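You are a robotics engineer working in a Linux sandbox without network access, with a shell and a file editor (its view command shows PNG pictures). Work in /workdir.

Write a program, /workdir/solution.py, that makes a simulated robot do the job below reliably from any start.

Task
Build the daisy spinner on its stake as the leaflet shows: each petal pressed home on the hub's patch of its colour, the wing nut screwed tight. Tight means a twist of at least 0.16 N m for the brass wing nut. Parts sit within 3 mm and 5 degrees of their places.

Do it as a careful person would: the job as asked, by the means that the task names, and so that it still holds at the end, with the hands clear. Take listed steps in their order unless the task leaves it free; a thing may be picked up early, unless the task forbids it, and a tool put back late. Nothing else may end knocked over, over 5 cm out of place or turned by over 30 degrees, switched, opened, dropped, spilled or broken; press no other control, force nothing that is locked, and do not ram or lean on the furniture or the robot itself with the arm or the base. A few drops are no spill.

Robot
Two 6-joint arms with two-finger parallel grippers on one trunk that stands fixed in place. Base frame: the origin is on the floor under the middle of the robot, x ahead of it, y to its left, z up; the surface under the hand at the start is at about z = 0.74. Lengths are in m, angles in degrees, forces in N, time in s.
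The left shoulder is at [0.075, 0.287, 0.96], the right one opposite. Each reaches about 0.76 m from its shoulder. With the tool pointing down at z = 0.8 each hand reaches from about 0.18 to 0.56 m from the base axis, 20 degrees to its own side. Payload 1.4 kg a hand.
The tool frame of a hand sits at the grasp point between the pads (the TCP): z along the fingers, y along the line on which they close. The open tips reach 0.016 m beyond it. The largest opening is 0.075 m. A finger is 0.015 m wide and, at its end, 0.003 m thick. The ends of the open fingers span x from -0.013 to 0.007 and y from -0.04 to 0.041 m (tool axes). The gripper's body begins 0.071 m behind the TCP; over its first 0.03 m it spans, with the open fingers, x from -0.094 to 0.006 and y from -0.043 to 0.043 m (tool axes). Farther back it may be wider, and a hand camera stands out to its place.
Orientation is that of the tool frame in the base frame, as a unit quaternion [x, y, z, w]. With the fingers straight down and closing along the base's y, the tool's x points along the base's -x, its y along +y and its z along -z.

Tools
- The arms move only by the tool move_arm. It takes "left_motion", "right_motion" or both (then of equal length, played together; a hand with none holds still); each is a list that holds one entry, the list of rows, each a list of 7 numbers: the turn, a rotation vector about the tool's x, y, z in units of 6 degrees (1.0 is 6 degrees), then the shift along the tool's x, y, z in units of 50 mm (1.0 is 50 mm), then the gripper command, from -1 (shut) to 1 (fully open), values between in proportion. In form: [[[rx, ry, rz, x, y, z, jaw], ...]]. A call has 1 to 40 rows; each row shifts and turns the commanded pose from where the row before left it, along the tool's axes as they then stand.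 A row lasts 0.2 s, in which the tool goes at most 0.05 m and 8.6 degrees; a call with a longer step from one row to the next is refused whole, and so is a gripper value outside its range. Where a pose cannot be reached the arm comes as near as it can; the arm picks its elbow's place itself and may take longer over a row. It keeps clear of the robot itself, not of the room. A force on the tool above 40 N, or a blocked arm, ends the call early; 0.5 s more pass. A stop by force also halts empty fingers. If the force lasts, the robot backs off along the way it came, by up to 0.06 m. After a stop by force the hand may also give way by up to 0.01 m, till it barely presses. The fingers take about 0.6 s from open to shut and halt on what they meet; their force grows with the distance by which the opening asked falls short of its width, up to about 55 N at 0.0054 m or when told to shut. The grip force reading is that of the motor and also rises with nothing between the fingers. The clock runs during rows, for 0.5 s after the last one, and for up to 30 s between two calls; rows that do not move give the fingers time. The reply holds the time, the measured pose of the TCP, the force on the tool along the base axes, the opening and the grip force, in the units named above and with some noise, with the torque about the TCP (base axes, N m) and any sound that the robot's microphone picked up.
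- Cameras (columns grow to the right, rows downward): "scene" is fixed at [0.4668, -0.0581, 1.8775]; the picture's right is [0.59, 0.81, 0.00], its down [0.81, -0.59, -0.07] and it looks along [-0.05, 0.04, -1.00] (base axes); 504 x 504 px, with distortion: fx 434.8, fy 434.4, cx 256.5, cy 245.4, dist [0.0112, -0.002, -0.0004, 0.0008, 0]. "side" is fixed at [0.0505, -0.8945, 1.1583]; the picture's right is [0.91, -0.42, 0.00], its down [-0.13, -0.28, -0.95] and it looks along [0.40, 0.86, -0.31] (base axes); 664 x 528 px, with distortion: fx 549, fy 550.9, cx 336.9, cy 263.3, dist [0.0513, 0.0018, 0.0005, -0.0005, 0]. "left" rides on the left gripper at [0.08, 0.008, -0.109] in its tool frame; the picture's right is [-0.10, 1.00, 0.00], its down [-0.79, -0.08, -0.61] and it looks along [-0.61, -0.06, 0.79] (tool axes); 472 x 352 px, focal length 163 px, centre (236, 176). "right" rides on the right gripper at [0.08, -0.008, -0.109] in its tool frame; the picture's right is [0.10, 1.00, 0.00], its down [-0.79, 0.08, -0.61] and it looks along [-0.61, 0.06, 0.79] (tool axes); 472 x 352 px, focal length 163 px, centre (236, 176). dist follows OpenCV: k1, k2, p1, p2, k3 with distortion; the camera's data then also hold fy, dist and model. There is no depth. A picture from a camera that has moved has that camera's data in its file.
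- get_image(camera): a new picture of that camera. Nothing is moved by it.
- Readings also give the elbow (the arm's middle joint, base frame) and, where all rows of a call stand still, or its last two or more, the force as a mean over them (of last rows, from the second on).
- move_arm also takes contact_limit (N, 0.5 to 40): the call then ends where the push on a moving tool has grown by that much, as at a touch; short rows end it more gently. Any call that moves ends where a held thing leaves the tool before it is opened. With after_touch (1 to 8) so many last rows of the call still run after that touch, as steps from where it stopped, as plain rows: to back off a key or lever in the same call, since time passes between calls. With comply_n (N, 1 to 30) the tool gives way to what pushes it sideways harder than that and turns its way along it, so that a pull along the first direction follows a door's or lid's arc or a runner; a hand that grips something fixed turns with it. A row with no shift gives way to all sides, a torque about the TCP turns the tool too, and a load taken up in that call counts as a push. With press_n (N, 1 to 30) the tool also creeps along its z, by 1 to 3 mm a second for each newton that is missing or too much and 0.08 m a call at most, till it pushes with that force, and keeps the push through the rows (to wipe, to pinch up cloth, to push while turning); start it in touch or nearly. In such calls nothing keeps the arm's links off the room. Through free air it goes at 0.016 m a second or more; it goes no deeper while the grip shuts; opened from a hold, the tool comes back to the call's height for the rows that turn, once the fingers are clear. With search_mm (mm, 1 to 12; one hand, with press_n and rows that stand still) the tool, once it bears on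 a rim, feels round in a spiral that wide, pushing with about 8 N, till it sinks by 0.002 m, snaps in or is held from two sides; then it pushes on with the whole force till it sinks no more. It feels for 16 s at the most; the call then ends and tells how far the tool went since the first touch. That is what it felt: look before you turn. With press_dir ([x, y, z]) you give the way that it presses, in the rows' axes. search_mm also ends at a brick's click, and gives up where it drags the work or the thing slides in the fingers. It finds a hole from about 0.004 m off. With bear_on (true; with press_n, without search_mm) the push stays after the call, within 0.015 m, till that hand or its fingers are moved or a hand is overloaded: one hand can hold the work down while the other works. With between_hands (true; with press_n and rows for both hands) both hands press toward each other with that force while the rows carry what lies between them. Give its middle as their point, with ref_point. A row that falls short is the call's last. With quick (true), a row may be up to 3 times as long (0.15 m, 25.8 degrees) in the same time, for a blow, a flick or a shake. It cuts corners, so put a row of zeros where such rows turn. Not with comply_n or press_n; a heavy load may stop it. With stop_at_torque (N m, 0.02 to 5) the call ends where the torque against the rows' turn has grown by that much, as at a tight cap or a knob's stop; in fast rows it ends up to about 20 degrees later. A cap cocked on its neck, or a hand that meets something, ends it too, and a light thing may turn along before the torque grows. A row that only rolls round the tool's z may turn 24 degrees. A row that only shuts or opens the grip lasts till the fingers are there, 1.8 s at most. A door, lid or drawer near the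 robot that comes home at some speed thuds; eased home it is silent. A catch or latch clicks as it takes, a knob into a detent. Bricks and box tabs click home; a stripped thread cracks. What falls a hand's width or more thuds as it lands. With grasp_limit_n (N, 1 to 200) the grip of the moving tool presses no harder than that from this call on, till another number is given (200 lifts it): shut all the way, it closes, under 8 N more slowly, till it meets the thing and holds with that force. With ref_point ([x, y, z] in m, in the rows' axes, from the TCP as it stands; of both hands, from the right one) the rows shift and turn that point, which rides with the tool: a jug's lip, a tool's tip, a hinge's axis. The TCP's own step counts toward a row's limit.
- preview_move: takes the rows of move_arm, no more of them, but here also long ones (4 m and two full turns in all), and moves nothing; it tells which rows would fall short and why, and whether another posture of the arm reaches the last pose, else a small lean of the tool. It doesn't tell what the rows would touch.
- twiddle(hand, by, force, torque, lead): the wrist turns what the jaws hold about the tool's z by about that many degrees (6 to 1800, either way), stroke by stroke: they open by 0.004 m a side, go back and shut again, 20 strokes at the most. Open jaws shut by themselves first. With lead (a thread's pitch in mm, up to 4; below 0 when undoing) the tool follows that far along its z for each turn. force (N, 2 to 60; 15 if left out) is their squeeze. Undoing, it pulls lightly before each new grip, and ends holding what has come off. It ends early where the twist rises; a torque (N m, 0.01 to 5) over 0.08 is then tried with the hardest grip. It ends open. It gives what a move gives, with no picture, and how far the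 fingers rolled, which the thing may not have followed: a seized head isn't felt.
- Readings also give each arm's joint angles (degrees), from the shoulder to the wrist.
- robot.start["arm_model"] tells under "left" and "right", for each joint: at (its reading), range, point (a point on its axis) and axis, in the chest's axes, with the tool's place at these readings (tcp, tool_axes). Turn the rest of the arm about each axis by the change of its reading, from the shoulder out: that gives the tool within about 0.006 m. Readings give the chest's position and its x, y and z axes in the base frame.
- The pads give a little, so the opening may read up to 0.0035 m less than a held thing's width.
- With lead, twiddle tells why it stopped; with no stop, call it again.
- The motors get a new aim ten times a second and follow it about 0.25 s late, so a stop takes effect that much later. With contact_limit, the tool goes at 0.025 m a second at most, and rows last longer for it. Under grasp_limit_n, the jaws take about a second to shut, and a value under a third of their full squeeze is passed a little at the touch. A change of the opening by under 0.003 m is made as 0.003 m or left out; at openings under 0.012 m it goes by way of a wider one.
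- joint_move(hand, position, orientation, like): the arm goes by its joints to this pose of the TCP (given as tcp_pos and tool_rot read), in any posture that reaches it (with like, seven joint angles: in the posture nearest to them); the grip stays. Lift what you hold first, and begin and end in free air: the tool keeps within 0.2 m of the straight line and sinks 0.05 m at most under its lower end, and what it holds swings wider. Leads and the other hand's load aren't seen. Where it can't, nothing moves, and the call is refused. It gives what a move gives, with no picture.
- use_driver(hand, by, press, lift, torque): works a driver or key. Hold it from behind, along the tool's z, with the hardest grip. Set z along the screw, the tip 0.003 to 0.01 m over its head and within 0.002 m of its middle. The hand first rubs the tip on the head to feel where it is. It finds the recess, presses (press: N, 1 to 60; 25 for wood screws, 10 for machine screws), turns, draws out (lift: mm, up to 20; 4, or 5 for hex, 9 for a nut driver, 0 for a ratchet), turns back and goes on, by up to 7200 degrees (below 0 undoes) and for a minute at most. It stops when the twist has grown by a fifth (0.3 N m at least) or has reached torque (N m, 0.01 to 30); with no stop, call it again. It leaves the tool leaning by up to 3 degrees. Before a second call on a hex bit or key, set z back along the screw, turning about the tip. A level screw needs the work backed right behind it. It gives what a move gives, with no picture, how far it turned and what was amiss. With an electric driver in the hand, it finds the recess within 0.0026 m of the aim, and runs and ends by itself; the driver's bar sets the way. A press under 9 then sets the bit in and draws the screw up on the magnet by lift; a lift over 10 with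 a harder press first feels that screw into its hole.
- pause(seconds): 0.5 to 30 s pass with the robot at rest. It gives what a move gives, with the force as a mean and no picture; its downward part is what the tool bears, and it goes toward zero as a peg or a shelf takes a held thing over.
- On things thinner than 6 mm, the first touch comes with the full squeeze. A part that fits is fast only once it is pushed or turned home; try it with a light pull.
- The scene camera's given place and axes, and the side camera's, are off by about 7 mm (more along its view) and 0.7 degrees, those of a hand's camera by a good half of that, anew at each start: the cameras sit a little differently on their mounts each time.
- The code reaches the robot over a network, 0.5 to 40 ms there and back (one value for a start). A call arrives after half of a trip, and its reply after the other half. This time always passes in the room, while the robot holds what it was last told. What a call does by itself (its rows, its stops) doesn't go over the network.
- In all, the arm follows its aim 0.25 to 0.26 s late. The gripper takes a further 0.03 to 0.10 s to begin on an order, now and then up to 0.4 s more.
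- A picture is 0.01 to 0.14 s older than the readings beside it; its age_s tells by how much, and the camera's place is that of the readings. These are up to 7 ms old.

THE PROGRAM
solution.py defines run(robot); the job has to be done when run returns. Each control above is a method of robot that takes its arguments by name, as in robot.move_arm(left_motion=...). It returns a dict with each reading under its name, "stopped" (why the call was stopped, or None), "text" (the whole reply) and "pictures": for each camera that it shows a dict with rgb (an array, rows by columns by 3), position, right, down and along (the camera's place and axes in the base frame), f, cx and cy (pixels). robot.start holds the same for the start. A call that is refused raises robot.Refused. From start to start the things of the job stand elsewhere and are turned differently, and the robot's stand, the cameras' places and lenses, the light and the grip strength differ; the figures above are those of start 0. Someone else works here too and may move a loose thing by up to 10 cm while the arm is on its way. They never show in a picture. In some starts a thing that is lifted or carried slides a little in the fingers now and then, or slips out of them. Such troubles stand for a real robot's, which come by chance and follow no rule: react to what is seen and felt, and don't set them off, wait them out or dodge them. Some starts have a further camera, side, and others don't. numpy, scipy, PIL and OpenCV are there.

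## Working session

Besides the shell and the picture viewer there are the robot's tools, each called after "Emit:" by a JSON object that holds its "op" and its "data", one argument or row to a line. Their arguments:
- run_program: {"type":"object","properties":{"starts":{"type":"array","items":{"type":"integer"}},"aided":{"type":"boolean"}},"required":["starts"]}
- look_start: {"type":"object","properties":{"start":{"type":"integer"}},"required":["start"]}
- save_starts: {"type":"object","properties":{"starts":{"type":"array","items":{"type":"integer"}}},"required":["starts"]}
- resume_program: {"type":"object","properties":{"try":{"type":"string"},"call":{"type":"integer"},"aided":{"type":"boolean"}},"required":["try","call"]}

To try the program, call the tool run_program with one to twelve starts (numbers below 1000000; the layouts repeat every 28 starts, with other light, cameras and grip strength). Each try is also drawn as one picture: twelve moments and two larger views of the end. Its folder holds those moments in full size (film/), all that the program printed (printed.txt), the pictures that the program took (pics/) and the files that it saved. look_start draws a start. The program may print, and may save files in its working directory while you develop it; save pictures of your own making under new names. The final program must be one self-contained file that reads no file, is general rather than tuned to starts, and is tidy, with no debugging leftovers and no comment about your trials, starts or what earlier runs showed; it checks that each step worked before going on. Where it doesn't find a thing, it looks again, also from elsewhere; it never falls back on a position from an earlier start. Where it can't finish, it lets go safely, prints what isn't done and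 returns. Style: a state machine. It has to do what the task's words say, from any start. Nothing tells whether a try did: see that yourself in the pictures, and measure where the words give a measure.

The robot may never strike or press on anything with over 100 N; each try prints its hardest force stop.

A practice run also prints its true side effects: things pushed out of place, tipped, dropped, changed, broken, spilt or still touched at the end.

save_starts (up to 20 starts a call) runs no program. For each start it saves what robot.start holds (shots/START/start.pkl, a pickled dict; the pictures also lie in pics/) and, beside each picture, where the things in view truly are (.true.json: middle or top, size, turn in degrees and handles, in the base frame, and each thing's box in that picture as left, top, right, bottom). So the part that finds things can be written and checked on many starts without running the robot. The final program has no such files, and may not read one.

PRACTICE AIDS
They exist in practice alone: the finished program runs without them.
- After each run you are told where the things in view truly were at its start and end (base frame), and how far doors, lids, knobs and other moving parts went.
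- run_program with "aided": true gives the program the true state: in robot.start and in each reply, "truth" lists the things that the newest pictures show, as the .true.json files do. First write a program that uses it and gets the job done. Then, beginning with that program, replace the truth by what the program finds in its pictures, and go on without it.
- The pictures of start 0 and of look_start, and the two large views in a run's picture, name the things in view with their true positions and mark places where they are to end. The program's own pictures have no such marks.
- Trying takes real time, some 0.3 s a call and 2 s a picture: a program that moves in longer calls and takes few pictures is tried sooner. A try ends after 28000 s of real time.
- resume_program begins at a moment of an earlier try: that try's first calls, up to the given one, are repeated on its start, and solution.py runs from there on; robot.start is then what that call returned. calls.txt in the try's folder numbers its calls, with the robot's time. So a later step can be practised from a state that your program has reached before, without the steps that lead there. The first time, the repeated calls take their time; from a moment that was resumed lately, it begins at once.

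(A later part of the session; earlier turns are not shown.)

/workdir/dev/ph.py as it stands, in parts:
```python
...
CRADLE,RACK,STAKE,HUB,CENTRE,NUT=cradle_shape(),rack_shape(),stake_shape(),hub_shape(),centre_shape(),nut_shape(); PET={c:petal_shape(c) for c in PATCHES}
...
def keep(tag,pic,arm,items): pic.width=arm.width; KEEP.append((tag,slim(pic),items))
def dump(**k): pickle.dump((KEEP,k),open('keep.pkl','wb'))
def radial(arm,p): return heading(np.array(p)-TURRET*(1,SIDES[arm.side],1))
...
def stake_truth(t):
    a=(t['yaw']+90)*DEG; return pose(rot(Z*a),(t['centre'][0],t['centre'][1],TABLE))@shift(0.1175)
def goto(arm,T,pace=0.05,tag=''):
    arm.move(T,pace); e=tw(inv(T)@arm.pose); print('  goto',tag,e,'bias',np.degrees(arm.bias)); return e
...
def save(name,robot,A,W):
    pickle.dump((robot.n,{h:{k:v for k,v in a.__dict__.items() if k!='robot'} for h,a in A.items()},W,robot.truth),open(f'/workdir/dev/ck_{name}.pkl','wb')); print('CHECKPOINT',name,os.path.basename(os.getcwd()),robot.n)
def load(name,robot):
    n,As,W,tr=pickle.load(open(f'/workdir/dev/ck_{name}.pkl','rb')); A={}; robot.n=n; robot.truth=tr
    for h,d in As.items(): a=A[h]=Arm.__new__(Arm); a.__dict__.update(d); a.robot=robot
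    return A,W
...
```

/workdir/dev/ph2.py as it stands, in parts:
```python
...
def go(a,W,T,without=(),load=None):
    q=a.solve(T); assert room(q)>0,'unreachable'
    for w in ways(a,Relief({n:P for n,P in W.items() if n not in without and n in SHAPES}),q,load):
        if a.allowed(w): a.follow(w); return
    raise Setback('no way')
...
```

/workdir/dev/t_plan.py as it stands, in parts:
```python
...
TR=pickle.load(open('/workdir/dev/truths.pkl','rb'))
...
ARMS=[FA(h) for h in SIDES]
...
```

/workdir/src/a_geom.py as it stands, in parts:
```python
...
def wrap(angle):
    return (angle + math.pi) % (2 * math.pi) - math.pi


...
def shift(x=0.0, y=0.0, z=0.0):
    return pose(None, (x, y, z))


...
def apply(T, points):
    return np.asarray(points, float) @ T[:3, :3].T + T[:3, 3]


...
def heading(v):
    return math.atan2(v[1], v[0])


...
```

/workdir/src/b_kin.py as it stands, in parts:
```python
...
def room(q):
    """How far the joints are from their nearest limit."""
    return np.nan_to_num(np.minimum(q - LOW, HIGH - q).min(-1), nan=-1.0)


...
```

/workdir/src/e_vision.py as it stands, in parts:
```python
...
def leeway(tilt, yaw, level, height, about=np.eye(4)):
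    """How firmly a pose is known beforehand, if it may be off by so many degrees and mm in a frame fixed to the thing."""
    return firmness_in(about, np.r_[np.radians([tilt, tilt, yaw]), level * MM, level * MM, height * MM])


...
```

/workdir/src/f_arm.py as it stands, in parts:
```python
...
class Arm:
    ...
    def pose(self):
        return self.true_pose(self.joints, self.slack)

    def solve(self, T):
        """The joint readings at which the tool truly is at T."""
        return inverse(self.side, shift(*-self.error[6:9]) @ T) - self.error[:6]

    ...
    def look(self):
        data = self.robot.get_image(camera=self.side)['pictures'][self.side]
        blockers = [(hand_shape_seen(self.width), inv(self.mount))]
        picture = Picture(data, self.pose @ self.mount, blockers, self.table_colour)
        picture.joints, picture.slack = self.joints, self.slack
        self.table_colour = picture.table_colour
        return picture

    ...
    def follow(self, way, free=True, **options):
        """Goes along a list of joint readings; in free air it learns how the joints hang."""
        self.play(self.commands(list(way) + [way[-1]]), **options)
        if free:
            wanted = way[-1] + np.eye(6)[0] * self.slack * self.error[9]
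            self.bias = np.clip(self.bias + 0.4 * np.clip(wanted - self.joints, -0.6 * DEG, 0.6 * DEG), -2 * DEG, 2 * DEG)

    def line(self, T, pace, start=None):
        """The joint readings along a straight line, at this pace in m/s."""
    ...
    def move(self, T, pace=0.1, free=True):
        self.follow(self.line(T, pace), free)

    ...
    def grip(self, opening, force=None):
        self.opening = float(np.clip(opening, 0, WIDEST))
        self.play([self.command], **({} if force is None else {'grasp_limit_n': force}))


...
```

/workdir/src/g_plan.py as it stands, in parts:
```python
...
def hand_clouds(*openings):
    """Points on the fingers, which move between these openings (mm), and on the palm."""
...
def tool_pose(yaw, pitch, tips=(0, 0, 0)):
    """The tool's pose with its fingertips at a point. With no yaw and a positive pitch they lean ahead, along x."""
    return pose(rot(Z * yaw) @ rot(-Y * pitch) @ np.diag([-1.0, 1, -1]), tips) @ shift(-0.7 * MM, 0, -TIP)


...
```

```bash
cd /workdir && cut -c1-220 runs/024_start1/printed.txt
```

```text
   see over centre [ 16.19  -0.76  -1.39 471.22  49.69 801.9 ] moved [-0.03 -0.07  0.02 -0.45 -0.46 -0.12] [0.89 0.7 ]
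  fine 2 [ 0.09 -0.08 -0.1  -0.16 -0.95 -0.15]
TRUTH  [([0.47, 0.048, 0.847], -121.0, 1), ([0.353, 0.05, 0.787], -90.0, 0), ([0.471, 0.05, 0.808], 55.0, 2)] F [-1.5  1.2 -0.7] M [ 0.    0.02 -0.04]
0.086 [472.27  50.31 827.94]
TRUTH  [([0.47, 0.049, 0.84], -121.0, 1), ([0.353, 0.05, 0.788], -90.0, 0), ([0.471, 0.05, 0.808], 55.0, 2)] F [1.  0.5 1.4] M [ 0.02  0.   -0.01]
0.078 [471.68  50.85 823.3 ]
TRUTH  [([0.47, 0.05, 0.836], -121.0, 0), ([0.353, 0.05, 0.788], -90.0, 0), ([0.47, 0.05, 0.808], 56.0, 2)] F [0.3 0.3 3.2] M [ 0.14  0.14 -0.02]
TRUTH open [([0.47, 0.05, 0.836], -121.0, 0), ([0.353, 0.05, 0.787], -90.0, 0), ([0.47, 0.05, 0.808], 56.0, 2)] F [-0.17  0.4   1.27] M [-0.02  0.03 -0.04]
  goto  [-0.01  0.    0.06  0.25  0.26 -1.3 ] bias [ 0.02 -0.   -0.67  0.29 -0.05 -0.11]
   see on centre [ 16.09  -1.15  -1.16 470.63  49.64 801.54] moved [ 0.23 -0.39 -0.11 -0.59  0.12 -0.35] [0.87 0.84]
   see on nut [-119.03   -0.53   -0.39  470.59   49.8   823.58] moved [-0.38 -0.54  1.68  0.23 -0.59 -0.12] [0.74 1.  ]
TRUTH up [([0.47, 0.05, 0.836], -121.0, 0), ([0.353, 0.05, 0.787], -90.0, 0), ([0.47, 0.05, 0.808], 56.0, 2)] F [ 0.1  0.1 -0.7] M [0.02 0.01 0.01]
CHECKPOINT nuton 024_start1 273
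  goto  [ 0.06  0.06 -0.13 -0.79 -1.92 -1.1 ] bias [-0.1  -0.01 -0.43  0.17  0.06 -0.13]
TRUTH yaw 2 [([0.47, 0.05, 0.836], -133.0, 0), ([0.353, 0.05, 0.787], -90.0, 0), ([0.47, 0.05, 0.808], 55.0, 2)] F [-1.8  2.1  0.2] M [ 0.02 -0.04  0.02]
      [-0.07 -0.7  -0.48 -2.08 -0.04 -0.61]
TRUTH yaw -65 [([0.47, 0.049, 0.835], 162.0, 0), ([0.353, 0.05, 0.788], -90.0, 0), ([0.47, 0.049, 0.808], 55.0, 2)] F [ 1.9 -0.9  0.3] M [-0.01  0.01  0.02]
      [-0.87 -0.33 -0.52 -1.98  2.86 -0.63]
TRUTH yaw -131 [([0.47, 0.05, 0.835], 91.0, 0), ([0.352, 0.05, 0.788], -90.0, 0), ([0.47, 0.05, 0.808], 55.0, 2)] F [ 0.6 -0.6  0.6] M [-0.02  0.01  0.03]
      [-0.62  0.35 -0.39  0.15  3.17 -1.34]
   see after centre [ 14.9   -0.92  -1.63 470.31  48.82 801.82] moved [-0.49  0.26 -1.18 -0.53 -0.7   0.28] [0.88 0.87]
   see after nut [-89.06  -0.08   0.32 470.04  48.51 822.87] moved [ 0.92  0.17 -2.03 -2.19  0.78 -0.69] [0.73 0.98]
TRUTH after [([0.47, 0.05, 0.835], 91.0, 0), ([0.352, 0.05, 0.787], -90.0, 0), ([0.47, 0.05, 0.808], 55.0, 2)] F [-0.7 -0.3 -0.6] M [-0.01 -0.01  0.01]
  goto  [ 0.2   0.   -0.14 -0.07 -1.06 -0.96] bias [-0.11  0.02 -0.47  0.22  0.13 -0.07]
TRUTH yaw 2 [([0.469, 0.049, 0.835], 46.0, 1), ([0.352, 0.05, 0.788], -90.0, 1), ([0.469, 0.049, 0.808], 55.0, 2)] F [-2.1  0.9 -0.3] M [-0.01  0.02  0.07]
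      [-0.23 -0.55 -0.46 -2.53  0.74 -0.24]
TRUTH yaw -65 [([0.469, 0.05, 0.835], -19.0, 0), ([0.352, 0.05, 0.787], -90.0, 0), ([0.469, 0.05, 0.808], 55.0, 2)] F [ 2.  -0.6 -0.5] M [-0.03  0.02  0.06]
      [-0.79 -0.09 -0.52 -1.02  3.25 -0.93]
TRUTH yaw -131 [([0.469, 0.05, 0.835], -90.0, 0), ([0.352, 0.05, 0.788], -90.0, 0), ([0.469, 0.05, 0.808], 55.0, 2)] F [ 1.4 -1.2  0.1] M [0.01 0.03 0.04]
      [-0.74  0.33 -0.39  0.63  2.41 -1.62]
   see after centre [ 15.67  -0.24  -2.14 469.08  48.94 801.74] moved [-0.5   0.66  0.79 -1.16  0.43 -0.05] [0.86 0.91]
   see after nut [-90.64   0.07   0.13 468.92  48.79 822.58] moved [-0.19  0.14 -1.59 -1.45  1.03 -0.3 ] [0.74 0.96]
TRUTH after [([0.469, 0.05, 0.835], -90.0, 0), ([0.351, 0.05, 0.787], -90.0, 0), ([0.469, 0.05, 0.808], 55.0, 2)] F [-0.4 -0.6 -1.2] M [-0.02 -0.02 -0.05]
  goto  [ 0.01  0.04 -0.08 -0.2   0.07 -1.1 ] bias [-0.12 -0.02 -0.37  0.09  0.16 -0.15]
TRUTH yaw 2 [([0.469, 0.049, 0.835], -133.0, 1), ([0.351, 0.05, 0.788], -90.0, 1), ([0.469, 0.049, 0.808], 55.0, 2)] F [-0.3  1.  -0.1] M [-0.03  0.03  0.03]
      [-0.11 -0.8  -0.78 -2.82  0.57 -0.22]
TRUTH yaw -65 [([0.469, 0.05, 0.834], 161.0, 0), ([0.351, 0.05, 0.788], -90.0, 0), ([0.469, 0.05, 0.808], 55.0, 2)] F [ 1.1 -0.3 -0.4] M [0.01 0.   0.05]
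      [-0.93 -0.13 -0.49 -1.36  3.6  -0.14]
TRUTH yaw -131 [([0.468, 0.05, 0.834], 90.0, 0), ([0.351, 0.05, 0.787], -90.0, 0), ([0.468, 0.05, 0.808], 55.0, 2)] F [ 2.9 -1.6 -0.2] M [-0.01  0.03  0.04]
      [-0.67  0.37 -0.65  0.87  2.59 -1.48]
   see after centre [ 15.64  -0.47  -2.14 468.51  49.   801.77] moved [-0.01 -0.23 -0.04 -0.54  0.22  0.04] [0.85 0.91]
   see after nut [-90.44   0.76   0.47 468.26  48.51 821.81] moved [ 0.34  0.69  0.2  -1.59  0.64 -0.78] [0.73 0.95]
TRUTH after [([0.468, 0.05, 0.834], 90.0, 0), ([0.351, 0.05, 0.787], -90.0, 0), ([0.468, 0.05, 0.808], 55.0, 2)] F [-0.2 -0.4 -0.5] M [-0.04  0.    0.02]
  goto  [ 0.09 -0.05 -0.21 -0.55  0.25  0.24] bias [-0.15 -0.07 -0.32  0.19  0.16 -0.19]
TRUTH yaw 2 [([0.468, 0.049, 0.834], 46.0, 0), ([0.351, 0.05, 0.788], -90.0, 0), ([0.468, 0.049, 0.808], 55.0, 2)] F [-0.9  1.7  0.4] M [-0.03 -0.01  0.04]
      [-0.17 -0.27 -0.71 -2.73  1.24  0.27]
TRUTH yaw -65 [([0.467, 0.05, 0.834], -19.0, 0), ([0.35, 0.05, 0.787], -90.0, 0), ([0.467, 0.05, 0.808], 55.0, 2)] F [ 2.2 -0.8 -0.6] M [ 0.02 -0.01  0.04]
      [-0.66 -0.08 -0.58 -1.04  3.43 -0.34]
TRUTH yaw -131 [([0.467, 0.05, 0.834], -90.0, 0), ([0.35, 0.05, 0.788], -90.0, 0), ([0.467, 0.05, 0.808], 55.0, 2)] F [ 2.1 -0.7  1.7] M [-0.05  0.04  0.03]
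      [-0.54  0.24 -0.51  0.11  2.3  -1.11]
   see after centre [ 16.59  -0.29  -2.31 467.52  48.55 801.64] moved [-0.16  0.14  0.96 -1.07 -0.17 -0.12] [0.88 0.88]
   see after nut [-90.65   1.06   0.33 467.19  47.83 820.81] moved [-0.14  0.3  -0.22 -2.15  0.91 -1.03] [0.75 0.94]
TRUTH after [([0.467, 0.05, 0.834], -90.0, 0), ([0.35, 0.05, 0.787], -90.0, 0), ([0.467, 0.05, 0.808], 55.0, 2)] F [-0.3  0.2 -0.6] M [ 0.01 -0.04 -0.01]
  goto  [ 0.09 -0.05 -0.07 -0.25  0.13 -0.52] bias [-0.12 -0.16 -0.3   0.16  0.18 -0.01]
TRUTH yaw 2 [([0.467, 0.048, 0.834], -134.0, 1), ([0.349, 0.049, 0.788], -90.0, 1), ([0.467, 0.049, 0.809], 55.0, 2)] F [-0.4 -0.3  0.2] M [-0.01 -0.01  0.09]
      [-0.16 -0.5  -0.23 -2.92  1.26  0.29]
TRUTH yaw -65 [([0.465, 0.049, 0.833], 161.0, 0), ([0.348, 0.05, 0.788], -90.0, 0), ([0.465, 0.05, 0.808], 55.0, 2)] F [ 1.1 -0.4 -0.5] M [-0.02 -0.04  0.02]
      [-0.78 -0.05 -0.29 -0.46  2.82 -0.7 ]
TRUTH yaw -131 [([0.465, 0.05, 0.833], 90.0, 0), ([0.348, 0.05, 0.788], -90.0, 0), ([0.465, 0.05, 0.808], 55.0, 2)] F [ 1.4 -0.8  0.9] M [-0.03  0.02  0.02]
      [-0.17  0.11 -0.16 -0.04  1.46 -0.9 ]
   see after centre [ 15.2   -0.53  -2.32 465.11  49.11 801.46] moved [-0.03 -0.18 -1.4  -2.16  1.23 -0.12] [0.89 0.89]
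   see after nut [-90.75   1.06   0.38 464.87  48.51 820.2 ] moved [ 0.05 -0.   -0.1  -2.09  1.26 -0.66] [0.73 0.95]
TRUTH after [([0.465, 0.05, 0.833], 90.0, 0), ([0.348, 0.05, 0.787], -90.0, 0), ([0.465, 0.05, 0.808], 55.0, 2)] F [ 0.7 -0.2 -0.1] M [ 0.   -0.01 -0.01]
```

```bash
cd /workdir
cat > solution.py <<'E'
exec(open('/workdir/dev/ph2.py').read())
def run(robot):
    robot=Spy(robot); A,W=load('nuton',robot); a=A[W['side']]; c=W['c']
    def T_(tag=''):
        p=a.look(); t=robot.truth; print('TRUTH',tag,[(t[n]['centre'],t[n]['yaw'],t[n]['tilt']) for n in ('brass wing nut','spinner stake','daisy centre')],'F',a.force,'M',a.moment); return p
    try:
        rad=radial(a,c); lean=12*DEG
        def fork(yaw,z,x=0.003): return pose(rot(Z*rad)@rot(-Y*lean),c+z*Z)@tool_pose(yaw,0)@shift(x)
        ys=np.linspace(100,-100,29)*DEG; knots=[7,14,21,28]; corr=np.zeros((5,6)); z=0.0837+0.009
        for i in range(11):
            go(a,W,fork(ys[0],z+0.035))
            if i: goto(a,fork(ys[0],z),0.04)
            zz=z+(0 if i else 0.035); last=0; out=[]; extra=np.array([np.interp(range(29),[0]+knots,corr[:,j]) for j in range(6)]).T
            for m,k in enumerate(knots):
                way=[a.solve(fork(ys[j],zz))+extra[j] for j in range(last+1,k+1)]; last=k
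                a.follow(way,free=False,stop_at_torque=0.15); q=a.solve(fork(ys[k],zz)); q[0]+=a.slack*a.error[9]
                corr[m+1]+=0.5*(q-a.joints); out.append(np.r_[(a.pose[:3,3]-fork(ys[k],zz)[:3,3])*1000,a.moment[2]*100].round(1))
            print(i,*out)
            if i:
                a.follow(a.line(fork(-88*DEG,z),0.05)+a.line(fork(-88*DEG,z+0.035),0.06,fork(-88*DEG,z))); z-=0.000625
                pic=T_('after'); W['centre'],_=fit(CENTRE,W['centre'],[pic],leeway(1,1,3,0.3),(4,)+FINE,[(NUT,pose(rot(Z*90*DEG),c+(z-0.009)*Z))]); c[:2]=W['centre'][:2,3]
        save('nutnear',robot,A,dict(W,c=c,z=z,corr=corr))
    except Exception:
        import traceback; traceback.print_exc(); print(robot.last['text']); T_('end')
    dump()
E
```

```text
(no output)
```

Emit:
{"op": "resume_program", "data": {
  "try": "024_start1",
  "call": 273,
  "aided": true
}}

```text
start 1: the program ran to its end; ended at 544 s after 96 calls; force stops 0; side effects: none; picture: runs/025_start1/film.png
truly, at the start (base frame, m): spinner hub middle [0.305, 0.17, 0.752], turned -129.0 degrees; daisy centre middle [0.557, -0.079, 0.748], turned 40.0 degrees; red petal middle [0.498, -0.153, 0.749], turned -162.0 degrees; orange petal middle [0.428, 0.317, 0.771], turned 30.0 degrees; yellow petal middle [0.267, -0.277, 0.748], turned -82.0 degrees; green petal middle [0.224, 0.346, 0.748], turned 52.0 degrees; blue petal middle [0.381, -0.054, 0.748], turned 83.0 degrees; purple petal middle [0.427, 0.143, 0.748], turned -10.0 degrees; brass wing nut middle [0.28, -0.118, 0.748], turned -73.0 degrees; spinner stake middle [0.358, 0.05, 0.787], turned -90.0 degrees; right petal rack middle [0.427, -0.229, 0.754], turned -99.0 degrees; left petal rack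 middle [0.365, 0.309, 0.754], turned 90.0 degrees; daisy spinner leaflet middle [0.724, 0.12, 0.873], turned -93.0 degrees
truly, at the end (base frame, m): spinner hub middle [0.448, 0.05, 0.788], turned 69.0 degrees; daisy centre middle [0.447, 0.049, 0.808], turned 56.0 degrees; red petal middle [0.498, -0.153, 0.749], turned -162.0 degrees; orange petal middle [0.398, 0.109, 0.792], turned 71.0 degrees; yellow petal middle [0.267, -0.277, 0.748], turned -82.0 degrees; green petal middle [0.224, 0.346, 0.748], turned 52.0 degrees; blue petal middle [0.381, -0.054, 0.748], turned 83.0 degrees; purple petal middle [0.427, 0.143, 0.748], turned -10.0 degrees; brass wing nut middle [0.448, 0.05, 0.831], turned -91.0 degrees; spinner stake middle [0.33, 0.05, 0.787], turned -90.0 degrees; daisy spinner leaflet middle [0.724, 0.12, 0.873], turned -93.0 degrees; left petal rack middle [0.364, 0.309, 0.754], turned 89.0 degrees; right petal rack middle [0.427, -0.229, 0.754], turned -99.0 degrees
ter [([0.468, 0.05, 0.834], 90.0, 0), ([0.351, 0.05, 0.787], -90.0, 0), ([0.468, 0.05, 0.808], 56.0, 2)] F [-0.6 -0.1 -0.9] M [ 0.02 -0.04  0.  ]
  goto  [ 0.14 -0.27 -0.25 -1.15 -1.51 -0.41] bias [-0.1  -0.01 -0.69  0.4   0.01  0.01]
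4 [ 0.8 -0.1  0.7  5. ] [ 1.1 -0.3  0.7  6. ] [ 2.3 -0.2  0.5  3. ] [ 1.3 -0.6  1.3  1. ]
TRUTH after [([0.467, 0.05, 0.834], -90.0, 0), ([0.35, 0.05, 0.787], -90.0, 0), ([0.467, 0.05, 0.808], 56.0, 2)] F [-0.1  0.  -1. ] M [ 0.02 -0.02 -0.02]
  goto  [ 0.12  0.2  -0.06 -0.34 -1.2   0.61] bias [-0.21 -0.07 -0.76  0.54  0.19 -0.22]
5 [ 0.5 -0.6  0.9  5. ] [ 0.5 -0.1  0.7  3. ] [ 1.1 -0.4  0.6  3. ] [ 0.2 -1.1  1.3  5. ]
TRUTH after [([0.465, 0.05, 0.833], 90.0, 0), ([0.348, 0.05, 0.787], -90.0, 0), ([0.465, 0.05, 0.808], 56.0, 2)] F [-0.6  0.1 -0.3] M [ 0.05  0.01 -0.02]
  goto  [ 0.18  0.05  0.26  0.3  -1.35 -0.84] bias [-0.13 -0.14 -0.71  0.63  0.22 -0.09]
6 [ 0.7 -0.2  0.3  2. ] [1.  0.6 0.5 6. ] [1.1 0.7 0.6 7. ] [ 0.1 -0.3  1.4  5. ]
TRUTH after [([0.462, 0.05, 0.833], -90.0, 0), ([0.345, 0.05, 0.787], -90.0, 0), ([0.462, 0.05, 0.808], 56.0, 2)] F [ 0.2 -0.6 -0.1] M [-0.02  0.   -0.02]
  goto  [ 0.1  -0.06 -0.18 -0.57 -1.11 -0.99] bias [-0.13 -0.2  -0.69  0.62  0.1  -0.2 ]
7 [0.9 0.4 0.5 1. ] [ 1.1 -0.   0.5  3. ] [ 0.4 -0.5  0.5  4. ] [-0.9 -0.9  1.3  4. ]
TRUTH after [([0.459, 0.05, 0.832], 90.0, 0), ([0.341, 0.05, 0.787], -90.0, 0), ([0.459, 0.05, 0.808], 56.0, 2)] F [ 0.  -1.2 -0.9] M [-0.02  0.03 -0.01]
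  goto  [-0.27 -0.11 -0.1  -0.91 -0.72 -1.16] bias [-0.16 -0.22 -0.59  0.37  0.09 -0.04]
8 [-0.   0.7  0.1  2. ] [ 0.   0.3 -0.4  4. ] [-0.2  0.4 -0.3  4. ] [-0.7 -0.5  0.3  7. ]
TRUTH after [([0.455, 0.05, 0.832], -91.0, 0), ([0.338, 0.05, 0.787], -90.0, 0), ([0.455, 0.05, 0.808], 56.0, 2)] F [ 0.  -0.6 -0.6] M [-0.02 -0.01 -0.01]
  goto  [ 0.09 -0.1   0.04 -1.54 -0.8  -0.88] bias [-0.19 -0.25 -0.53  0.38  0.1  -0.22]
9 [ 0.3 -0.3  0.4  5. ] [ 0.  -0.2  0.1  1. ] [-0.8 -0.4  0.2  5. ] [-1.3 -1.   0.7  4. ]
TRUTH after [([0.452, 0.05, 0.831], 89.0, 0), ([0.334, 0.05, 0.787], -90.0, 0), ([0.451, 0.049, 0.808], 56.0, 2)] F [-0.2  0.  -0.4] M [-0.01 -0.06 -0.01]
  goto  [ 0.1  -0.04  0.03 -0.37 -1.33 -0.99] bias [-0.23 -0.14 -0.56  0.36  0.16 -0.18]
10 [ 0.6 -0.7  0.2  8. ] [0.3 0.4 0.2 5. ] [-0.4  0.7  0.1  5. ] [-0.8 -0.5 -0.   2. ]
TRUTH after [([0.448, 0.05, 0.831], -91.0, 0), ([0.33, 0.05, 0.787], -90.0, 0), ([0.447, 0.049, 0.808], 56.0, 2)] F [ 0.7 -0.7 -1.3] M [ 0.04 -0.01  0.01]
CHECKPOINT nutnear 025_start1 369
```

```bash
cd /workdir && cut -c1-220 runs/025_start1/printed.txt | grep -v goto
```

```text
0 [0.4 0.4 0.1 0. ] [-0.3  0.6  0.   2. ] [0.4 0.2 0.2 2. ] [-0.1 -0.4  0.  -1. ]
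1 [ 0.   1.3 -1.   1. ] [1.9 0.4 0.4 2. ] [ 2.3 -0.2 -0.3  6. ] [ 1.1 -0.8  0.7  0. ]
TRUTH after [([0.469, 0.05, 0.835], 91.0, 0), ([0.352, 0.05, 0.787], -90.0, 0), ([0.469, 0.05, 0.808], 55.0, 2)] F [ 0.5  0.5 -0.7] M [ 0.   -0.02  0.01]
2 [ 0.9  0.2 -0.6  4. ] [2.4 0.1 0.5 6. ] [ 1.9 -0.2 -0.3  5. ] [ 0.9 -1.2  0.1  6. ]
TRUTH after [([0.468, 0.05, 0.835], -89.0, 0), ([0.35, 0.05, 0.787], -90.0, 0), ([0.468, 0.05, 0.808], 55.0, 2)] F [-0.6 -0.3  0.1] M [-0.03 -0.01 -0.01]
3 [0.9 0.3 0.5 4. ] [1.2 0.1 1.2 5. ] [1.1 0.3 0.5 3. ] [3.1 1.  1.4 0. ]
TRUTH after [([0.468, 0.05, 0.834], 90.0, 0), ([0.351, 0.05, 0.787], -90.0, 0), ([0.468, 0.05, 0.808], 56.0, 2)] F [-0.6 -0.1 -0.9] M [ 0.02 -0.04  0.  ]
4 [ 0.8 -0.1  0.7  5. ] [ 1.1 -0.3  0.7  6. ] [ 2.3 -0.2  0.5  3. ] [ 1.3 -0.6  1.3  1. ]
TRUTH after [([0.467, 0.05, 0.834], -90.0, 0), ([0.35, 0.05, 0.787], -90.0, 0), ([0.467, 0.05, 0.808], 56.0, 2)] F [-0.1  0.  -1. ] M [ 0.02 -0.02 -0.02]
5 [ 0.5 -0.6  0.9  5. ] [ 0.5 -0.1  0.7  3. ] [ 1.1 -0.4  0.6  3. ] [ 0.2 -1.1  1.3  5. ]
TRUTH after [([0.465, 0.05, 0.833], 90.0, 0), ([0.348, 0.05, 0.787], -90.0, 0), ([0.465, 0.05, 0.808], 56.0, 2)] F [-0.6  0.1 -0.3] M [ 0.05  0.01 -0.02]
6 [ 0.7 -0.2  0.3  2. ] [1.  0.6 0.5 6. ] [1.1 0.7 0.6 7. ] [ 0.1 -0.3  1.4  5. ]
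TRUTH after [([0.462, 0.05, 0.833], -90.0, 0), ([0.345, 0.05, 0.787], -90.0, 0), ([0.462, 0.05, 0.808], 56.0, 2)] F [ 0.2 -0.6 -0.1] M [-0.02  0.   -0.02]
7 [0.9 0.4 0.5 1. ] [ 1.1 -0.   0.5  3. ] [ 0.4 -0.5  0.5  4. ] [-0.9 -0.9  1.3  4. ]
TRUTH after [([0.459, 0.05, 0.832], 90.0, 0), ([0.341, 0.05, 0.787], -90.0, 0), ([0.459, 0.05, 0.808], 56.0, 2)] F [ 0.  -1.2 -0.9] M [-0.02  0.03 -0.01]
8 [-0.   0.7  0.1  2. ] [ 0.   0.3 -0.4  4. ] [-0.2  0.4 -0.3  4. ] [-0.7 -0.5  0.3  7. ]
TRUTH after [([0.455, 0.05, 0.832], -91.0, 0), ([0.338, 0.05, 0.787], -90.0, 0), ([0.455, 0.05, 0.808], 56.0, 2)] F [ 0.  -0.6 -0.6] M [-0.02 -0.01 -0.01]
9 [ 0.3 -0.3  0.4  5. ] [ 0.  -0.2  0.1  1. ] [-0.8 -0.4  0.2  5. ] [-1.3 -1.   0.7  4. ]
TRUTH after [([0.452, 0.05, 0.831], 89.0, 0), ([0.334, 0.05, 0.787], -90.0, 0), ([0.451, 0.049, 0.808], 56.0, 2)] F [-0.2  0.  -0.4] M [-0.01 -0.06 -0.01]
10 [ 0.6 -0.7  0.2  8. ] [0.3 0.4 0.2 5. ] [-0.4  0.7  0.1  5. ] [-0.8 -0.5 -0.   2. ]
TRUTH after [([0.448, 0.05, 0.831], -91.0, 0), ([0.33, 0.05, 0.787], -90.0, 0), ([0.447, 0.049, 0.808], 56.0, 2)] F [ 0.7 -0.7 -1.3] M [ 0.04 -0.01  0.01]
CHECKPOINT nutnear 025_start1 369
```

```bash
cd /workdir && cat > solution.py <<'E'
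exec(open('/workdir/dev/ph2.py').read())
FORK=0.028
def fork_at(R,aim,yaw,height):
    T=pose(R,aim+height*Z)@tool_pose(yaw,0); pts=hand_clouds(28)[0]; pts=pts[pts[:,2]>-0.012]
    for _ in range(2):
        p=apply(T,pts)-aim; r=np.hypot(p[:,0],p[:,1]); ok=(r<0.0215)&(p[:,2]<np.interp(r,(.0075,.0127,.0188,.0227),(.0122,.0212,.0246,.0202)))
        an=wrap(2*(np.arctan2(p[:,1],p[:,0])-heading(T[:3,1])))/2-0.0016/r
        lead=[an[ok&(pts[:,1]*s>0)].min() for s in (1,-1)]
        T=T@shift(-(lead[0]-lead[1])/2*0.013*np.sign(np.cross(T[:3,1],T[:3,0])[2]))
    return T,heading(T[:3,1])+np.mean(lead)
def run(robot):
    robot=Spy(robot); A,W=load('nuton',robot); a=A[W['side']]; c=W['c']; home=np.array([0.4755,0.05,TABLE])
    def T_(tag=''):
        p=a.look(); t=robot.truth; print('TRUTH',tag,[(t[n]['centre'],t[n]['yaw'],t[n]['tilt']) for n in ('brass wing nut','spinner stake','daisy centre')],'F',a.force,'M',a.moment); return p
    try:
        rad=radial(a,c); R=rot(Z*rad)@rot(-Y*12*DEG)
        ys=np.linspace(100,-100,29)*DEG; knots=[7,14,21,28]; z=0.0837; tight=False
        for i in range(16):
            aim=c+np.clip(home-c,-0.0015,0.0015)+z*Z; F=[fork_at(R,aim,y,0.009) for y in ys]
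            if i==0: print([round(1000*(inv(pose(R,aim+0.009*Z)@tool_pose(y,0))@f[0])[0,3],1) for y,f in zip(ys,F)],[round(np.degrees(f[1])) for f in F])
            go(a,W,shift(z=0.035)@F[0][0]); a.move(F[0][0],0.04); last=0; out=[]
            try:
              for m,k in enumerate(knots):
                way=[a.solve(F[j][0]) for j in range(last+1,k+1)]; last=k
                a.follow(way,free=False,stop_at_torque=0.06); out.append(np.r_[(a.pose[:3,3]-F[k][0][:3,3])*1000,a.moment[2]*100].round(1))
            except Setback as e:
                print(e,robot.last['text']); T_('stopped'); save('nutstop',robot,A,dict(W,c=c,z=z,aim=aim,R=R)); break
            print(i,*out)
            a.follow(a.line(F[-3][0],0.05)+a.line(shift(z=0.035)@F[-3][0],0.06,F[-3][0])); z-=0.000625
            pic=T_('after'); W['centre'],_=fit(CENTRE,W['centre'],[pic],leeway(1,1,3,0.3),(4,)+FINE,[(NUT,pose(rot(Z*F[-1][1]),c+z*Z))]); c[:2]=W['centre'][:2,3]
    except Exception:
        import traceback; traceback.print_exc(); print(robot.last['text']); T_('end')
    dump()
E
```

```text
(no output)
```

Emit:
{"op": "resume_program", "data": {
  "try": "024_start1",
  "call": 273,
  "aided": true
}}

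```text
start 1: the program ran to its end; ended at 454 s after 52 calls; force stops 0; side effects: ds nut is still touched; picture: runs/026_start1/film.png
truly, at the start (base frame, m): spinner hub middle [0.305, 0.17, 0.752], turned -129.0 degrees; daisy centre middle [0.557, -0.079, 0.748], turned 40.0 degrees; red petal middle [0.498, -0.153, 0.749], turned -162.0 degrees; orange petal middle [0.428, 0.317, 0.771], turned 30.0 degrees; yellow petal middle [0.267, -0.277, 0.748], turned -82.0 degrees; green petal middle [0.224, 0.346, 0.748], turned 52.0 degrees; blue petal middle [0.381, -0.054, 0.748], turned 83.0 degrees; purple petal middle [0.427, 0.143, 0.748], turned -10.0 degrees; brass wing nut middle [0.28, -0.118, 0.748], turned -73.0 degrees; spinner stake middle [0.358, 0.05, 0.787], turned -90.0 degrees; right petal rack middle [0.427, -0.229, 0.754], turned -99.0 degrees; left petal rack middle [0.365, 0.309, 0.754], turned 90.0 degrees; daisy spinner leaflet middle [0.724, 0.12, 0.873], turned -93.0 degrees
truly, at the end (base frame, m): spinner hub middle [0.467, 0.047, 0.789], turned 69.0 degrees; daisy centre middle [0.467, 0.046, 0.809], turned 55.0 degrees; red petal middle [0.498, -0.153, 0.749], turned -162.0 degrees; orange petal middle [0.417, 0.106, 0.798], turned 72.0 degrees; yellow petal middle [0.267, -0.277, 0.748], turned -82.0 degrees; green petal middle [0.224, 0.346, 0.748], turned 52.0 degrees; blue petal middle [0.381, -0.054, 0.748], turned 83.0 degrees; purple petal middle [0.427, 0.143, 0.748], turned -10.0 degrees; brass wing nut middle [0.467, 0.044, 0.834], turned 22.0 degrees; spinner stake middle [0.349, 0.047, 0.788], turned -90.0 degrees; daisy spinner leaflet middle [0.724, 0.12, 0.873], turned -93.0 degrees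; right petal rack middle [0.427, -0.229, 0.754], turned -99.0 degrees; left petal rack middle [0.364, 0.309, 0.754], turned 89.0 degrees
38, 31, 24, 17, 10, 2, -5, -12, -17, -24, -31, -38, -46, -57, -64, -72, -79, -89]
0 [ 0.1  0.4  0.3 -3. ] [2.2 0.5 0.9 2. ] [ 3.6 -2.1  1.5  6. ] [ 0.7 -0.   1.1  5. ]
TRUTH after [([0.471, 0.05, 0.835], 90.0, 0), ([0.353, 0.05, 0.787], -90.0, 0), ([0.471, 0.05, 0.808], 55.0, 2)] F [-0.9 -0.1 -0.5] M [ 0.01  0.   -0.03]
1 [-0.9  1.4 -0.7  6. ] [2.2 0.8 1.1 0. ] [ 3.5 -2.3  1.3  8. ] [ 0.6 -1.6  1.   4. ]
TRUTH after [([0.471, 0.05, 0.835], -87.0, 0), ([0.354, 0.05, 0.787], -90.0, 0), ([0.471, 0.05, 0.808], 56.0, 2)] F [-0.1  0.4 -1.6] M [-0.03  0.01 -0.01]
2 [-0.9  1.4 -0.1  4. ] [2.  0.4 1.4 7. ] [ 3.5 -2.6  2.6  5. ] [ 0.8 -1.8  1.9  7. ]
TRUTH after [([0.472, 0.05, 0.834], 93.0, 0), ([0.354, 0.05, 0.787], -90.0, 0), ([0.472, 0.05, 0.808], 55.0, 2)] F [ 0.2  0.6 -0.5] M [-0.04 -0.04  0.01]
3 [-0.2  0.9 -0.9  5. ] [2.6 0.2 1.  1. ] [ 4.  -1.9  1.6  6. ] [ 1.2 -1.5  1.   4. ]
TRUTH after [([0.472, 0.05, 0.834], -88.0, 0), ([0.355, 0.05, 0.787], -90.0, 0), ([0.472, 0.05, 0.808], 55.0, 2)] F [ 1.   0.2 -1. ] M [0.   0.01 0.  ]
4 [-1.1  0.6 -0.5  2. ] [1.7 0.7 0.8 1. ] [ 3.2 -2.5  1.5  4. ] [ 0.6 -2.2  1.   6. ]
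TRUTH after [([0.473, 0.05, 0.833], 92.0, 0), ([0.355, 0.05, 0.787], -90.0, 0), ([0.472, 0.05, 0.808], 55.0, 2)] F [-0.6 -0.6 -1. ] M [-0.01  0.01  0.  ]
the left arm was stopped: stopped in row 3 (left hand): the torque grew by the amount asked; the commanded pose is now the measured one time_s: 453.5
left_tcp_pos: [0.4726, 0.0391, 0.8475]
left_tool_rot: [0.361, 0.92, -0.042, 0.143]
left_wrist_force: [-1.2, 0.9, -0.9]
left_moment: [0.02, 0.03, -0.05]
left_gripper_width: 0.0292
left_grip_force: 5.9
left_joint angles: [32.7, 46.7, 0.0, 68.8, 47.5, 88.5, -9.9]
left_elbow: [0.2378, 0.185, 1.141]
right_tcp_pos: [0.2074, -0.5459, 0.9681]
right_tool_rot: [0.5, 0.866, 0.004, -0.015]
right_wrist_force: [0.6, 0.3, -0.2]
right_moment: [0.0, -0.01, -0.02]
right_gripper_width: 0.0684
right_grip_force: 0.1
right_joint angles: [-59.0, 14.4, 0.0, 91.3, 75.9, 90.4, 1.0]
right_elbow: [0.104, -0.3729, 1.216]
left joints allow a turn about the tool's z of: [110.0, -130.0]
chest position: [0.0001, 0.0, 0.9598]
chest axes: [[1.0, 0.0, 0.0], [0.0, 1.0, 0.0], [0.0, 0.0, 1.0]]
stopped in row 3 (left hand): the torque grew by the amount asked; the commanded pose is now the measured one
TRUTH stopped [([0.467, 0.044, 0.834], 22.0, 4), ([0.349, 0.047, 0.788], -90.0, 4), ([0.467, 0.046, 0.809], 55.0, 3)] F [-1.2  0.9 -0.9] M [ 0.02  0.03 -0.05]
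CHECKPOINT nutstop 026_start1 325
```

```bash
cd /workdir && cut -c1-420 runs/026_start1/printed.txt | sed 's/np.float64//g' | grep -v goto
```

```text
[(3.0), (2.7), (2.5), (2.3), (2.1), (1.8), (1.8), (1.7), (1.7), (1.5), (1.5), (1.6), (1.7), (1.9), (2.1), (2.3), (2.5), (2.8), (3.1), (2.9), (3.3), (3.6), (3.9), (4.0), (
0 [ 0.1  0.4  0.3 -3. ] [2.2 0.5 0.9 2. ] [ 3.6 -2.1  1.5  6. ] [ 0.7 -0.   1.1  5. ]
TRUTH after [([0.471, 0.05, 0.835], 90.0, 0), ([0.353, 0.05, 0.787], -90.0, 0), ([0.471, 0.05, 0.808], 55.0, 2)] F [-0.9 -0.1 -0.5] M [ 0.01  0.   -0.03]
1 [-0.9  1.4 -0.7  6. ] [2.2 0.8 1.1 0. ] [ 3.5 -2.3  1.3  8. ] [ 0.6 -1.6  1.   4. ]
TRUTH after [([0.471, 0.05, 0.835], -87.0, 0), ([0.354, 0.05, 0.787], -90.0, 0), ([0.471, 0.05, 0.808], 56.0, 2)] F [-0.1  0.4 -1.6] M [-0.03  0.01 -0.01]
2 [-0.9  1.4 -0.1  4. ] [2.  0.4 1.4 7. ] [ 3.5 -2.6  2.6  5. ] [ 0.8 -1.8  1.9  7. ]
TRUTH after [([0.472, 0.05, 0.834], 93.0, 0), ([0.354, 0.05, 0.787], -90.0, 0), ([0.472, 0.05, 0.808], 55.0, 2)] F [ 0.2  0.6 -0.5] M [-0.04 -0.04  0.01]
3 [-0.2  0.9 -0.9  5. ] [2.6 0.2 1.  1. ] [ 4.  -1.9  1.6  6. ] [ 1.2 -1.5  1.   4. ]
TRUTH after [([0.472, 0.05, 0.834], -88.0, 0), ([0.355, 0.05, 0.787], -90.0, 0), ([0.472, 0.05, 0.808], 55.0, 2)] F [ 1.   0.2 -1. ] M [0.   0.01 0.  ]
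4 [-1.1  0.6 -0.5  2. ] [1.7 0.7 0.8 1. ] [ 3.2 -2.5  1.5  4. ] [ 0.6 -2.2  1.   6. ]
TRUTH after [([0.473, 0.05, 0.833], 92.0, 0), ([0.355, 0.05, 0.787], -90.0, 0), ([0.472, 0.05, 0.808], 55.0, 2)] F [-0.6 -0.6 -1. ] M [-0.01  0.01  0.  ]
the left arm was stopped: stopped in row 3 (left hand): the torque grew by the amount asked; the commanded pose is now the measured one time_s: 453.5
left_tcp_pos: [0.4726, 0.0391, 0.8475]
left_tool_rot: [0.361, 0.92, -0.042, 0.143]
left_wrist_force: [-1.2, 0.9, -0.9]
left_moment: [0.02, 0.03, -0.05]
left_gripper_width: 0.0292
left_grip_force: 5.9
left_joint angles: [32.7, 46.7, 0.0, 68.8, 47.5, 88.5, -9.9]
left_elbow: [0.2378, 0.185, 1.141]
right_tcp_pos: [0.2074, -0.5459, 0.9681]
right_tool_rot: [0.5, 0.866, 0.004, -0.015]
right_wrist_force: [0.6, 0.3, -0.2]
right_moment: [0.0, -0.01, -0.02]
right_gripper_width: 0.0684
right_grip_force: 0.1
right_joint angles: [-59.0, 14.4, 0.0, 91.3, 75.9, 90.4, 1.0]
right_elbow: [0.104, -0.3729, 1.216]
left joints allow a turn about the tool's z of: [110.0, -130.0]
chest position: [0.0001, 0.0, 0.9598]
chest axes: [[1.0, 0.0, 0.0], [0.0, 1.0, 0.0], [0.0, 0.0, 1.0]]
stopped in row 3 (left hand): the torque grew by the amount asked; the commanded pose is now the measured one
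TRUTH stopped [([0.467, 0.044, 0.834], 22.0, 4), ([0.349, 0.047, 0.788], -90.0, 4), ([0.467, 0.046, 0.809], 55.0, 3)] F [-1.2  0.9 -0.9] M [ 0.02  0.03 -0.05]
CHECKPOINT nutstop 026_start1 325
```

```bash
cd /workdir && ls runs/026_start1/pics | tail -4; head -1 runs/026_start1/printed.txt | sed 's/np.float64//g'; python3 - <<'E'
from PIL import Image
import glob,numpy as np
f=sorted(glob.glob('/workdir/runs/026_start1/pics/*.png'))[-2:]+sorted(glob.glob('/workdir/runs/024_start1/pics/*.png'))[5:8]
ims=[np.array(Image.open(x).convert('RGB').crop((170,90,310,230)).resize((420,420),Image.BICUBIC)) for x in f]
Image.fromarray(np.hstack(ims[1:])).save('/workdir/view/a.png')
E
```

```text
366_left.json
366_left.png
374_left.json
374_left.png
[(3.0), (2.7), (2.5), (2.3), (2.1), (1.8), (1.8), (1.7), (1.7), (1.5), (1.5), (1.6), (1.7), (1.9), (2.1), (2.3), (2.5), (2.8), (3.1), (2.9), (3.3), (3.6), (3.9), (4.0), (4.8), (4.9), (5.0), (5.1), (5.7)] [118, 110, 103, 96, 89, 81, 74, 67, 60, 52, 45, 38, 31, 24, 17, 10, 2, -5, -12, -17, -24, -31, -38, -46, -57, -64, -72, -79, -89]
```

View /workdir/view/a.png

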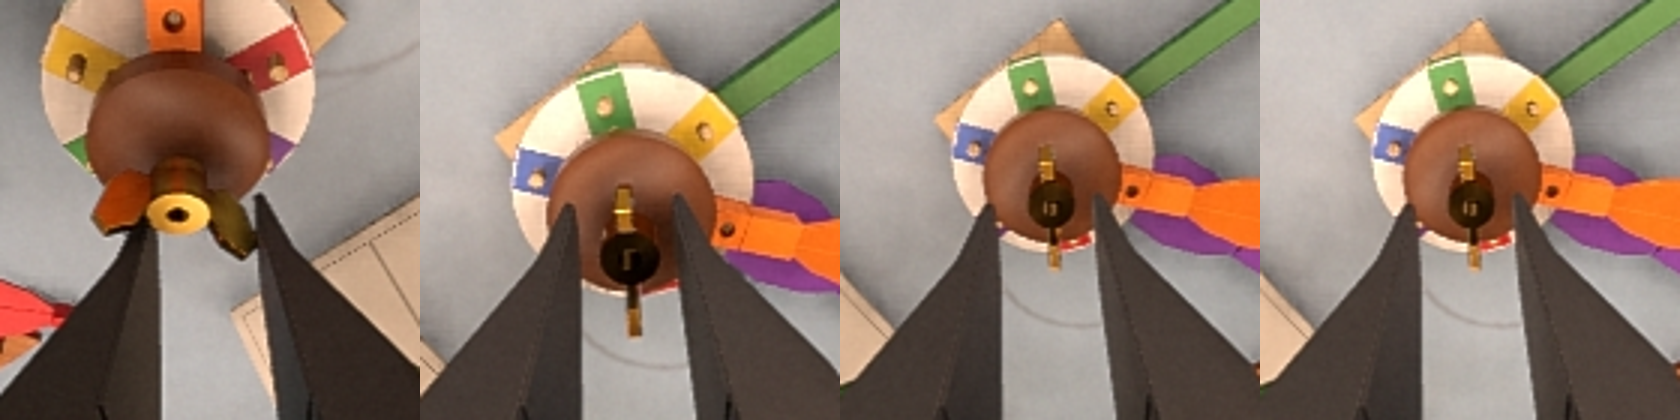

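```bash
cd /workdir
python3 - <<'E'
__name__='x'
exec(open('/workdir/dev/t_plan.py').read())
ys=np.arange(-120,121,5)
for k in (1,0,2,5,8,9,14,15,19,21,24,26):
    S=stake_truth(TR[k]['spinner stake']); out=[]
    for p in (0,8,16,24,32,40):
        best=(0,)
        for a in ARMS:
            rad=radial(a,S[:3,3]); ok=room(a.solve(np.array([tool_pose(rad+y*DEG,p*DEG,S[:3,3]+0.091*Z) for y in ys])))>3*DEG
            lab,n=ndimage.label(ok)
            for i in range(1,n+1): r=ys[lab==i]; best=max(best,(int(r[-1]-r[0]),a.side[0],int(r[0]),int(r[-1])))
        out.append(best)
    print(k,S[:2,3],out)
E
cat > solution.py <<'E'
exec(open('/workdir/dev/ph2.py').read())
def run(robot):
    robot=Spy(robot); A,W=load('nuton',robot); a=A[W['side']]; c=W['c']; home=np.array([0.4755,0.05,TABLE])
    def T_(tag=''):
        p=a.look(); t=robot.truth; print('TRUTH',tag,[(t[n]['centre'],t[n]['yaw'],t[n]['tilt']) for n in ('brass wing nut','spinner stake','daisy centre')],'F',a.force,'M',a.moment); return p
    try:
        rad=radial(a,c); P=20*DEG; z=0.0837; wings=heading(W['nut'][:3,0]); ys=np.arange(115,-116,-5)*DEG+rad
        def at(y,p,dz=0): return tool_pose(y,P,p+(z+0.007+dz)*Z)
        a.opening=0.06; now=None
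        for i in range(30):
            ok=room(a.solve(np.array([at(y,c) for y in ys])))>3*DEG; hi,lo=ys[ok].max(),ys[ok].min()
            if i%3==2: hi=rad+50*DEG; lo=rad-50*DEG
            opts=[(wings+k*90*DEG+o*DEG,k%2) for k in range(-8,9) for o in ((0,) if k%2 else (0,10,-10,20,-20))]
            y0,tips=max([o for o in opts if o[0]<=hi],key=lambda o:o[0])
            if now is None: go(a,W,at(y0,c,0.03)); a.move(at(y0,c),0.04)
            else: a.follow([a.solve(at(y,c)) for y in np.linspace(now,y0,2+int(abs(y0-now)/(7.5*DEG)))[1:]])
            pic=a.look(); N=pose(rot(Z*wings),c+z*Z); N,_=fit(NUT,N,[pic],leeway(1,6,2,0.5),(4,)+FINE); W['centre'],_=fit(CENTRE,W['centre'],[pic],leeway(1,1,3,0.3),(4,)+FINE,[(NUT,N)]); keep('s%d'%i,pic,a,[('nut',N),('centre',W['centre'])])
            d=wrap(heading(N[:3,0])-wings); wings+=d; c[:2]=W['centre'][:2,3]
            if np.linalg.norm(at(y0,c)[:3,3]-a.pose[:3,3])>0.0015 or (tips and abs(d)>4*DEG): y0+=d; a.move(at(y0,c),0.03)
            a.grip(0,25); w=a.width; aim=c+np.clip(home-c,-0.001,0.001)
            try: a.follow([a.solve(at(y,aim,-0.0015)) for y in np.linspace(y0,lo,2+int(abs(y0-lo)/(6*DEG)))[1:]],free=False,stop_at_torque=0.08)
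            except Setback as e:
                print(e); T_('stopped'); save('nutstop',robot,A,dict(W,c=c,z=z,aim=aim,P=P)); break
            now=heading(-a.pose[:3,0]); now=lo+wrap(now-lo); wings+=now-y0; z-=0.00125*(y0-now)/2/math.pi
            print(i,tips,'%.0f..%.0f d %.1f w %.1f %.1f wings %.0f z %.1f'%(np.degrees(y0-rad),np.degrees(now-rad),np.degrees(d),w*1000,a.width*1000,np.degrees(wrap(wings)),z*1000),(a.pose[:3,3]-at(lo,aim,-0.0015)[:3,3])*1000); T_(); a.grip(0.06)
    except Exception:
        import traceback; traceback.print_exc(); print(robot.last['text']); T_('end')
    dump()
E
```

```text
1 [0.48 0.05] [(60, 'l', 55, 115), (220, 'l', -110, 110), (220, 'l', -110, 110), (200, 'l', -100, 100), (180, 'l', -90, 90), (180, 'l', -90, 90)]
0 [0.53 0.  ] [(0,), (0,), (0,), (100, 'r', -50, 50), (130, 'r', -65, 65), (140, 'r', -70, 70)]
2 [0.48 0.  ] [(25, 'r', 90, 115), (25, 'r', 70, 95), (170, 'r', -85, 85), (170, 'r', -85, 85), (170, 'r', -85, 85), (160, 'r', -80, 80)]
5 [0.57 0.1 ] [(0,), (0,), (0,), (110, 'l', -55, 55), (130, 'l', -65, 65), (140, 'l', -70, 70)]
8 [0.58 0.1 ] [(0,), (0,), (0,), (100, 'l', -50, 50), (130, 'l', -65, 65), (140, 'l', -70, 70)]
9 [0.57 0.15] [(0,), (0,), (80, 'l', -40, 40), (140, 'l', -70, 70), (150, 'l', -75, 75), (150, 'l', -75, 75)]
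14 [0.58 0.05] [(0,), (0,), (0,), (50, 'l', -25, 25), (100, 'l', -50, 50), (120, 'l', -60, 60)]
15 [0.58 0.  ] [(0,), (0,), (0,), (0,), (70, 'r', -35, 35), (100, 'r', -50, 50)]
19 [0.58 0.05] [(0,), (0,), (0,), (50, 'l', -25, 25), (100, 'l', -50, 50), (120, 'l', -60, 60)]
21 [0.52 0.1 ] [(30, 'l', 85, 115), (220, 'l', -110, 110), (190, 'l', -95, 95), (180, 'l', -90, 90), (170, 'l', -85, 85), (170, 'l', -85, 85)]
24 [0.42 0.1 ] [(230, 'l', -115, 115), (220, 'l', -110, 110), (220, 'l', -110, 110), (210, 'l', -105, 105), (200, 'l', -100, 100), (190, 'l', -95, 95)]
26 [0.53 0.05] [(0, 'l', 115, 115), (0,), (120, 'l', -60, 60), (150, 'l', -75, 75), (150, 'l', -75, 75), (160, 'l', -80, 80)]
```

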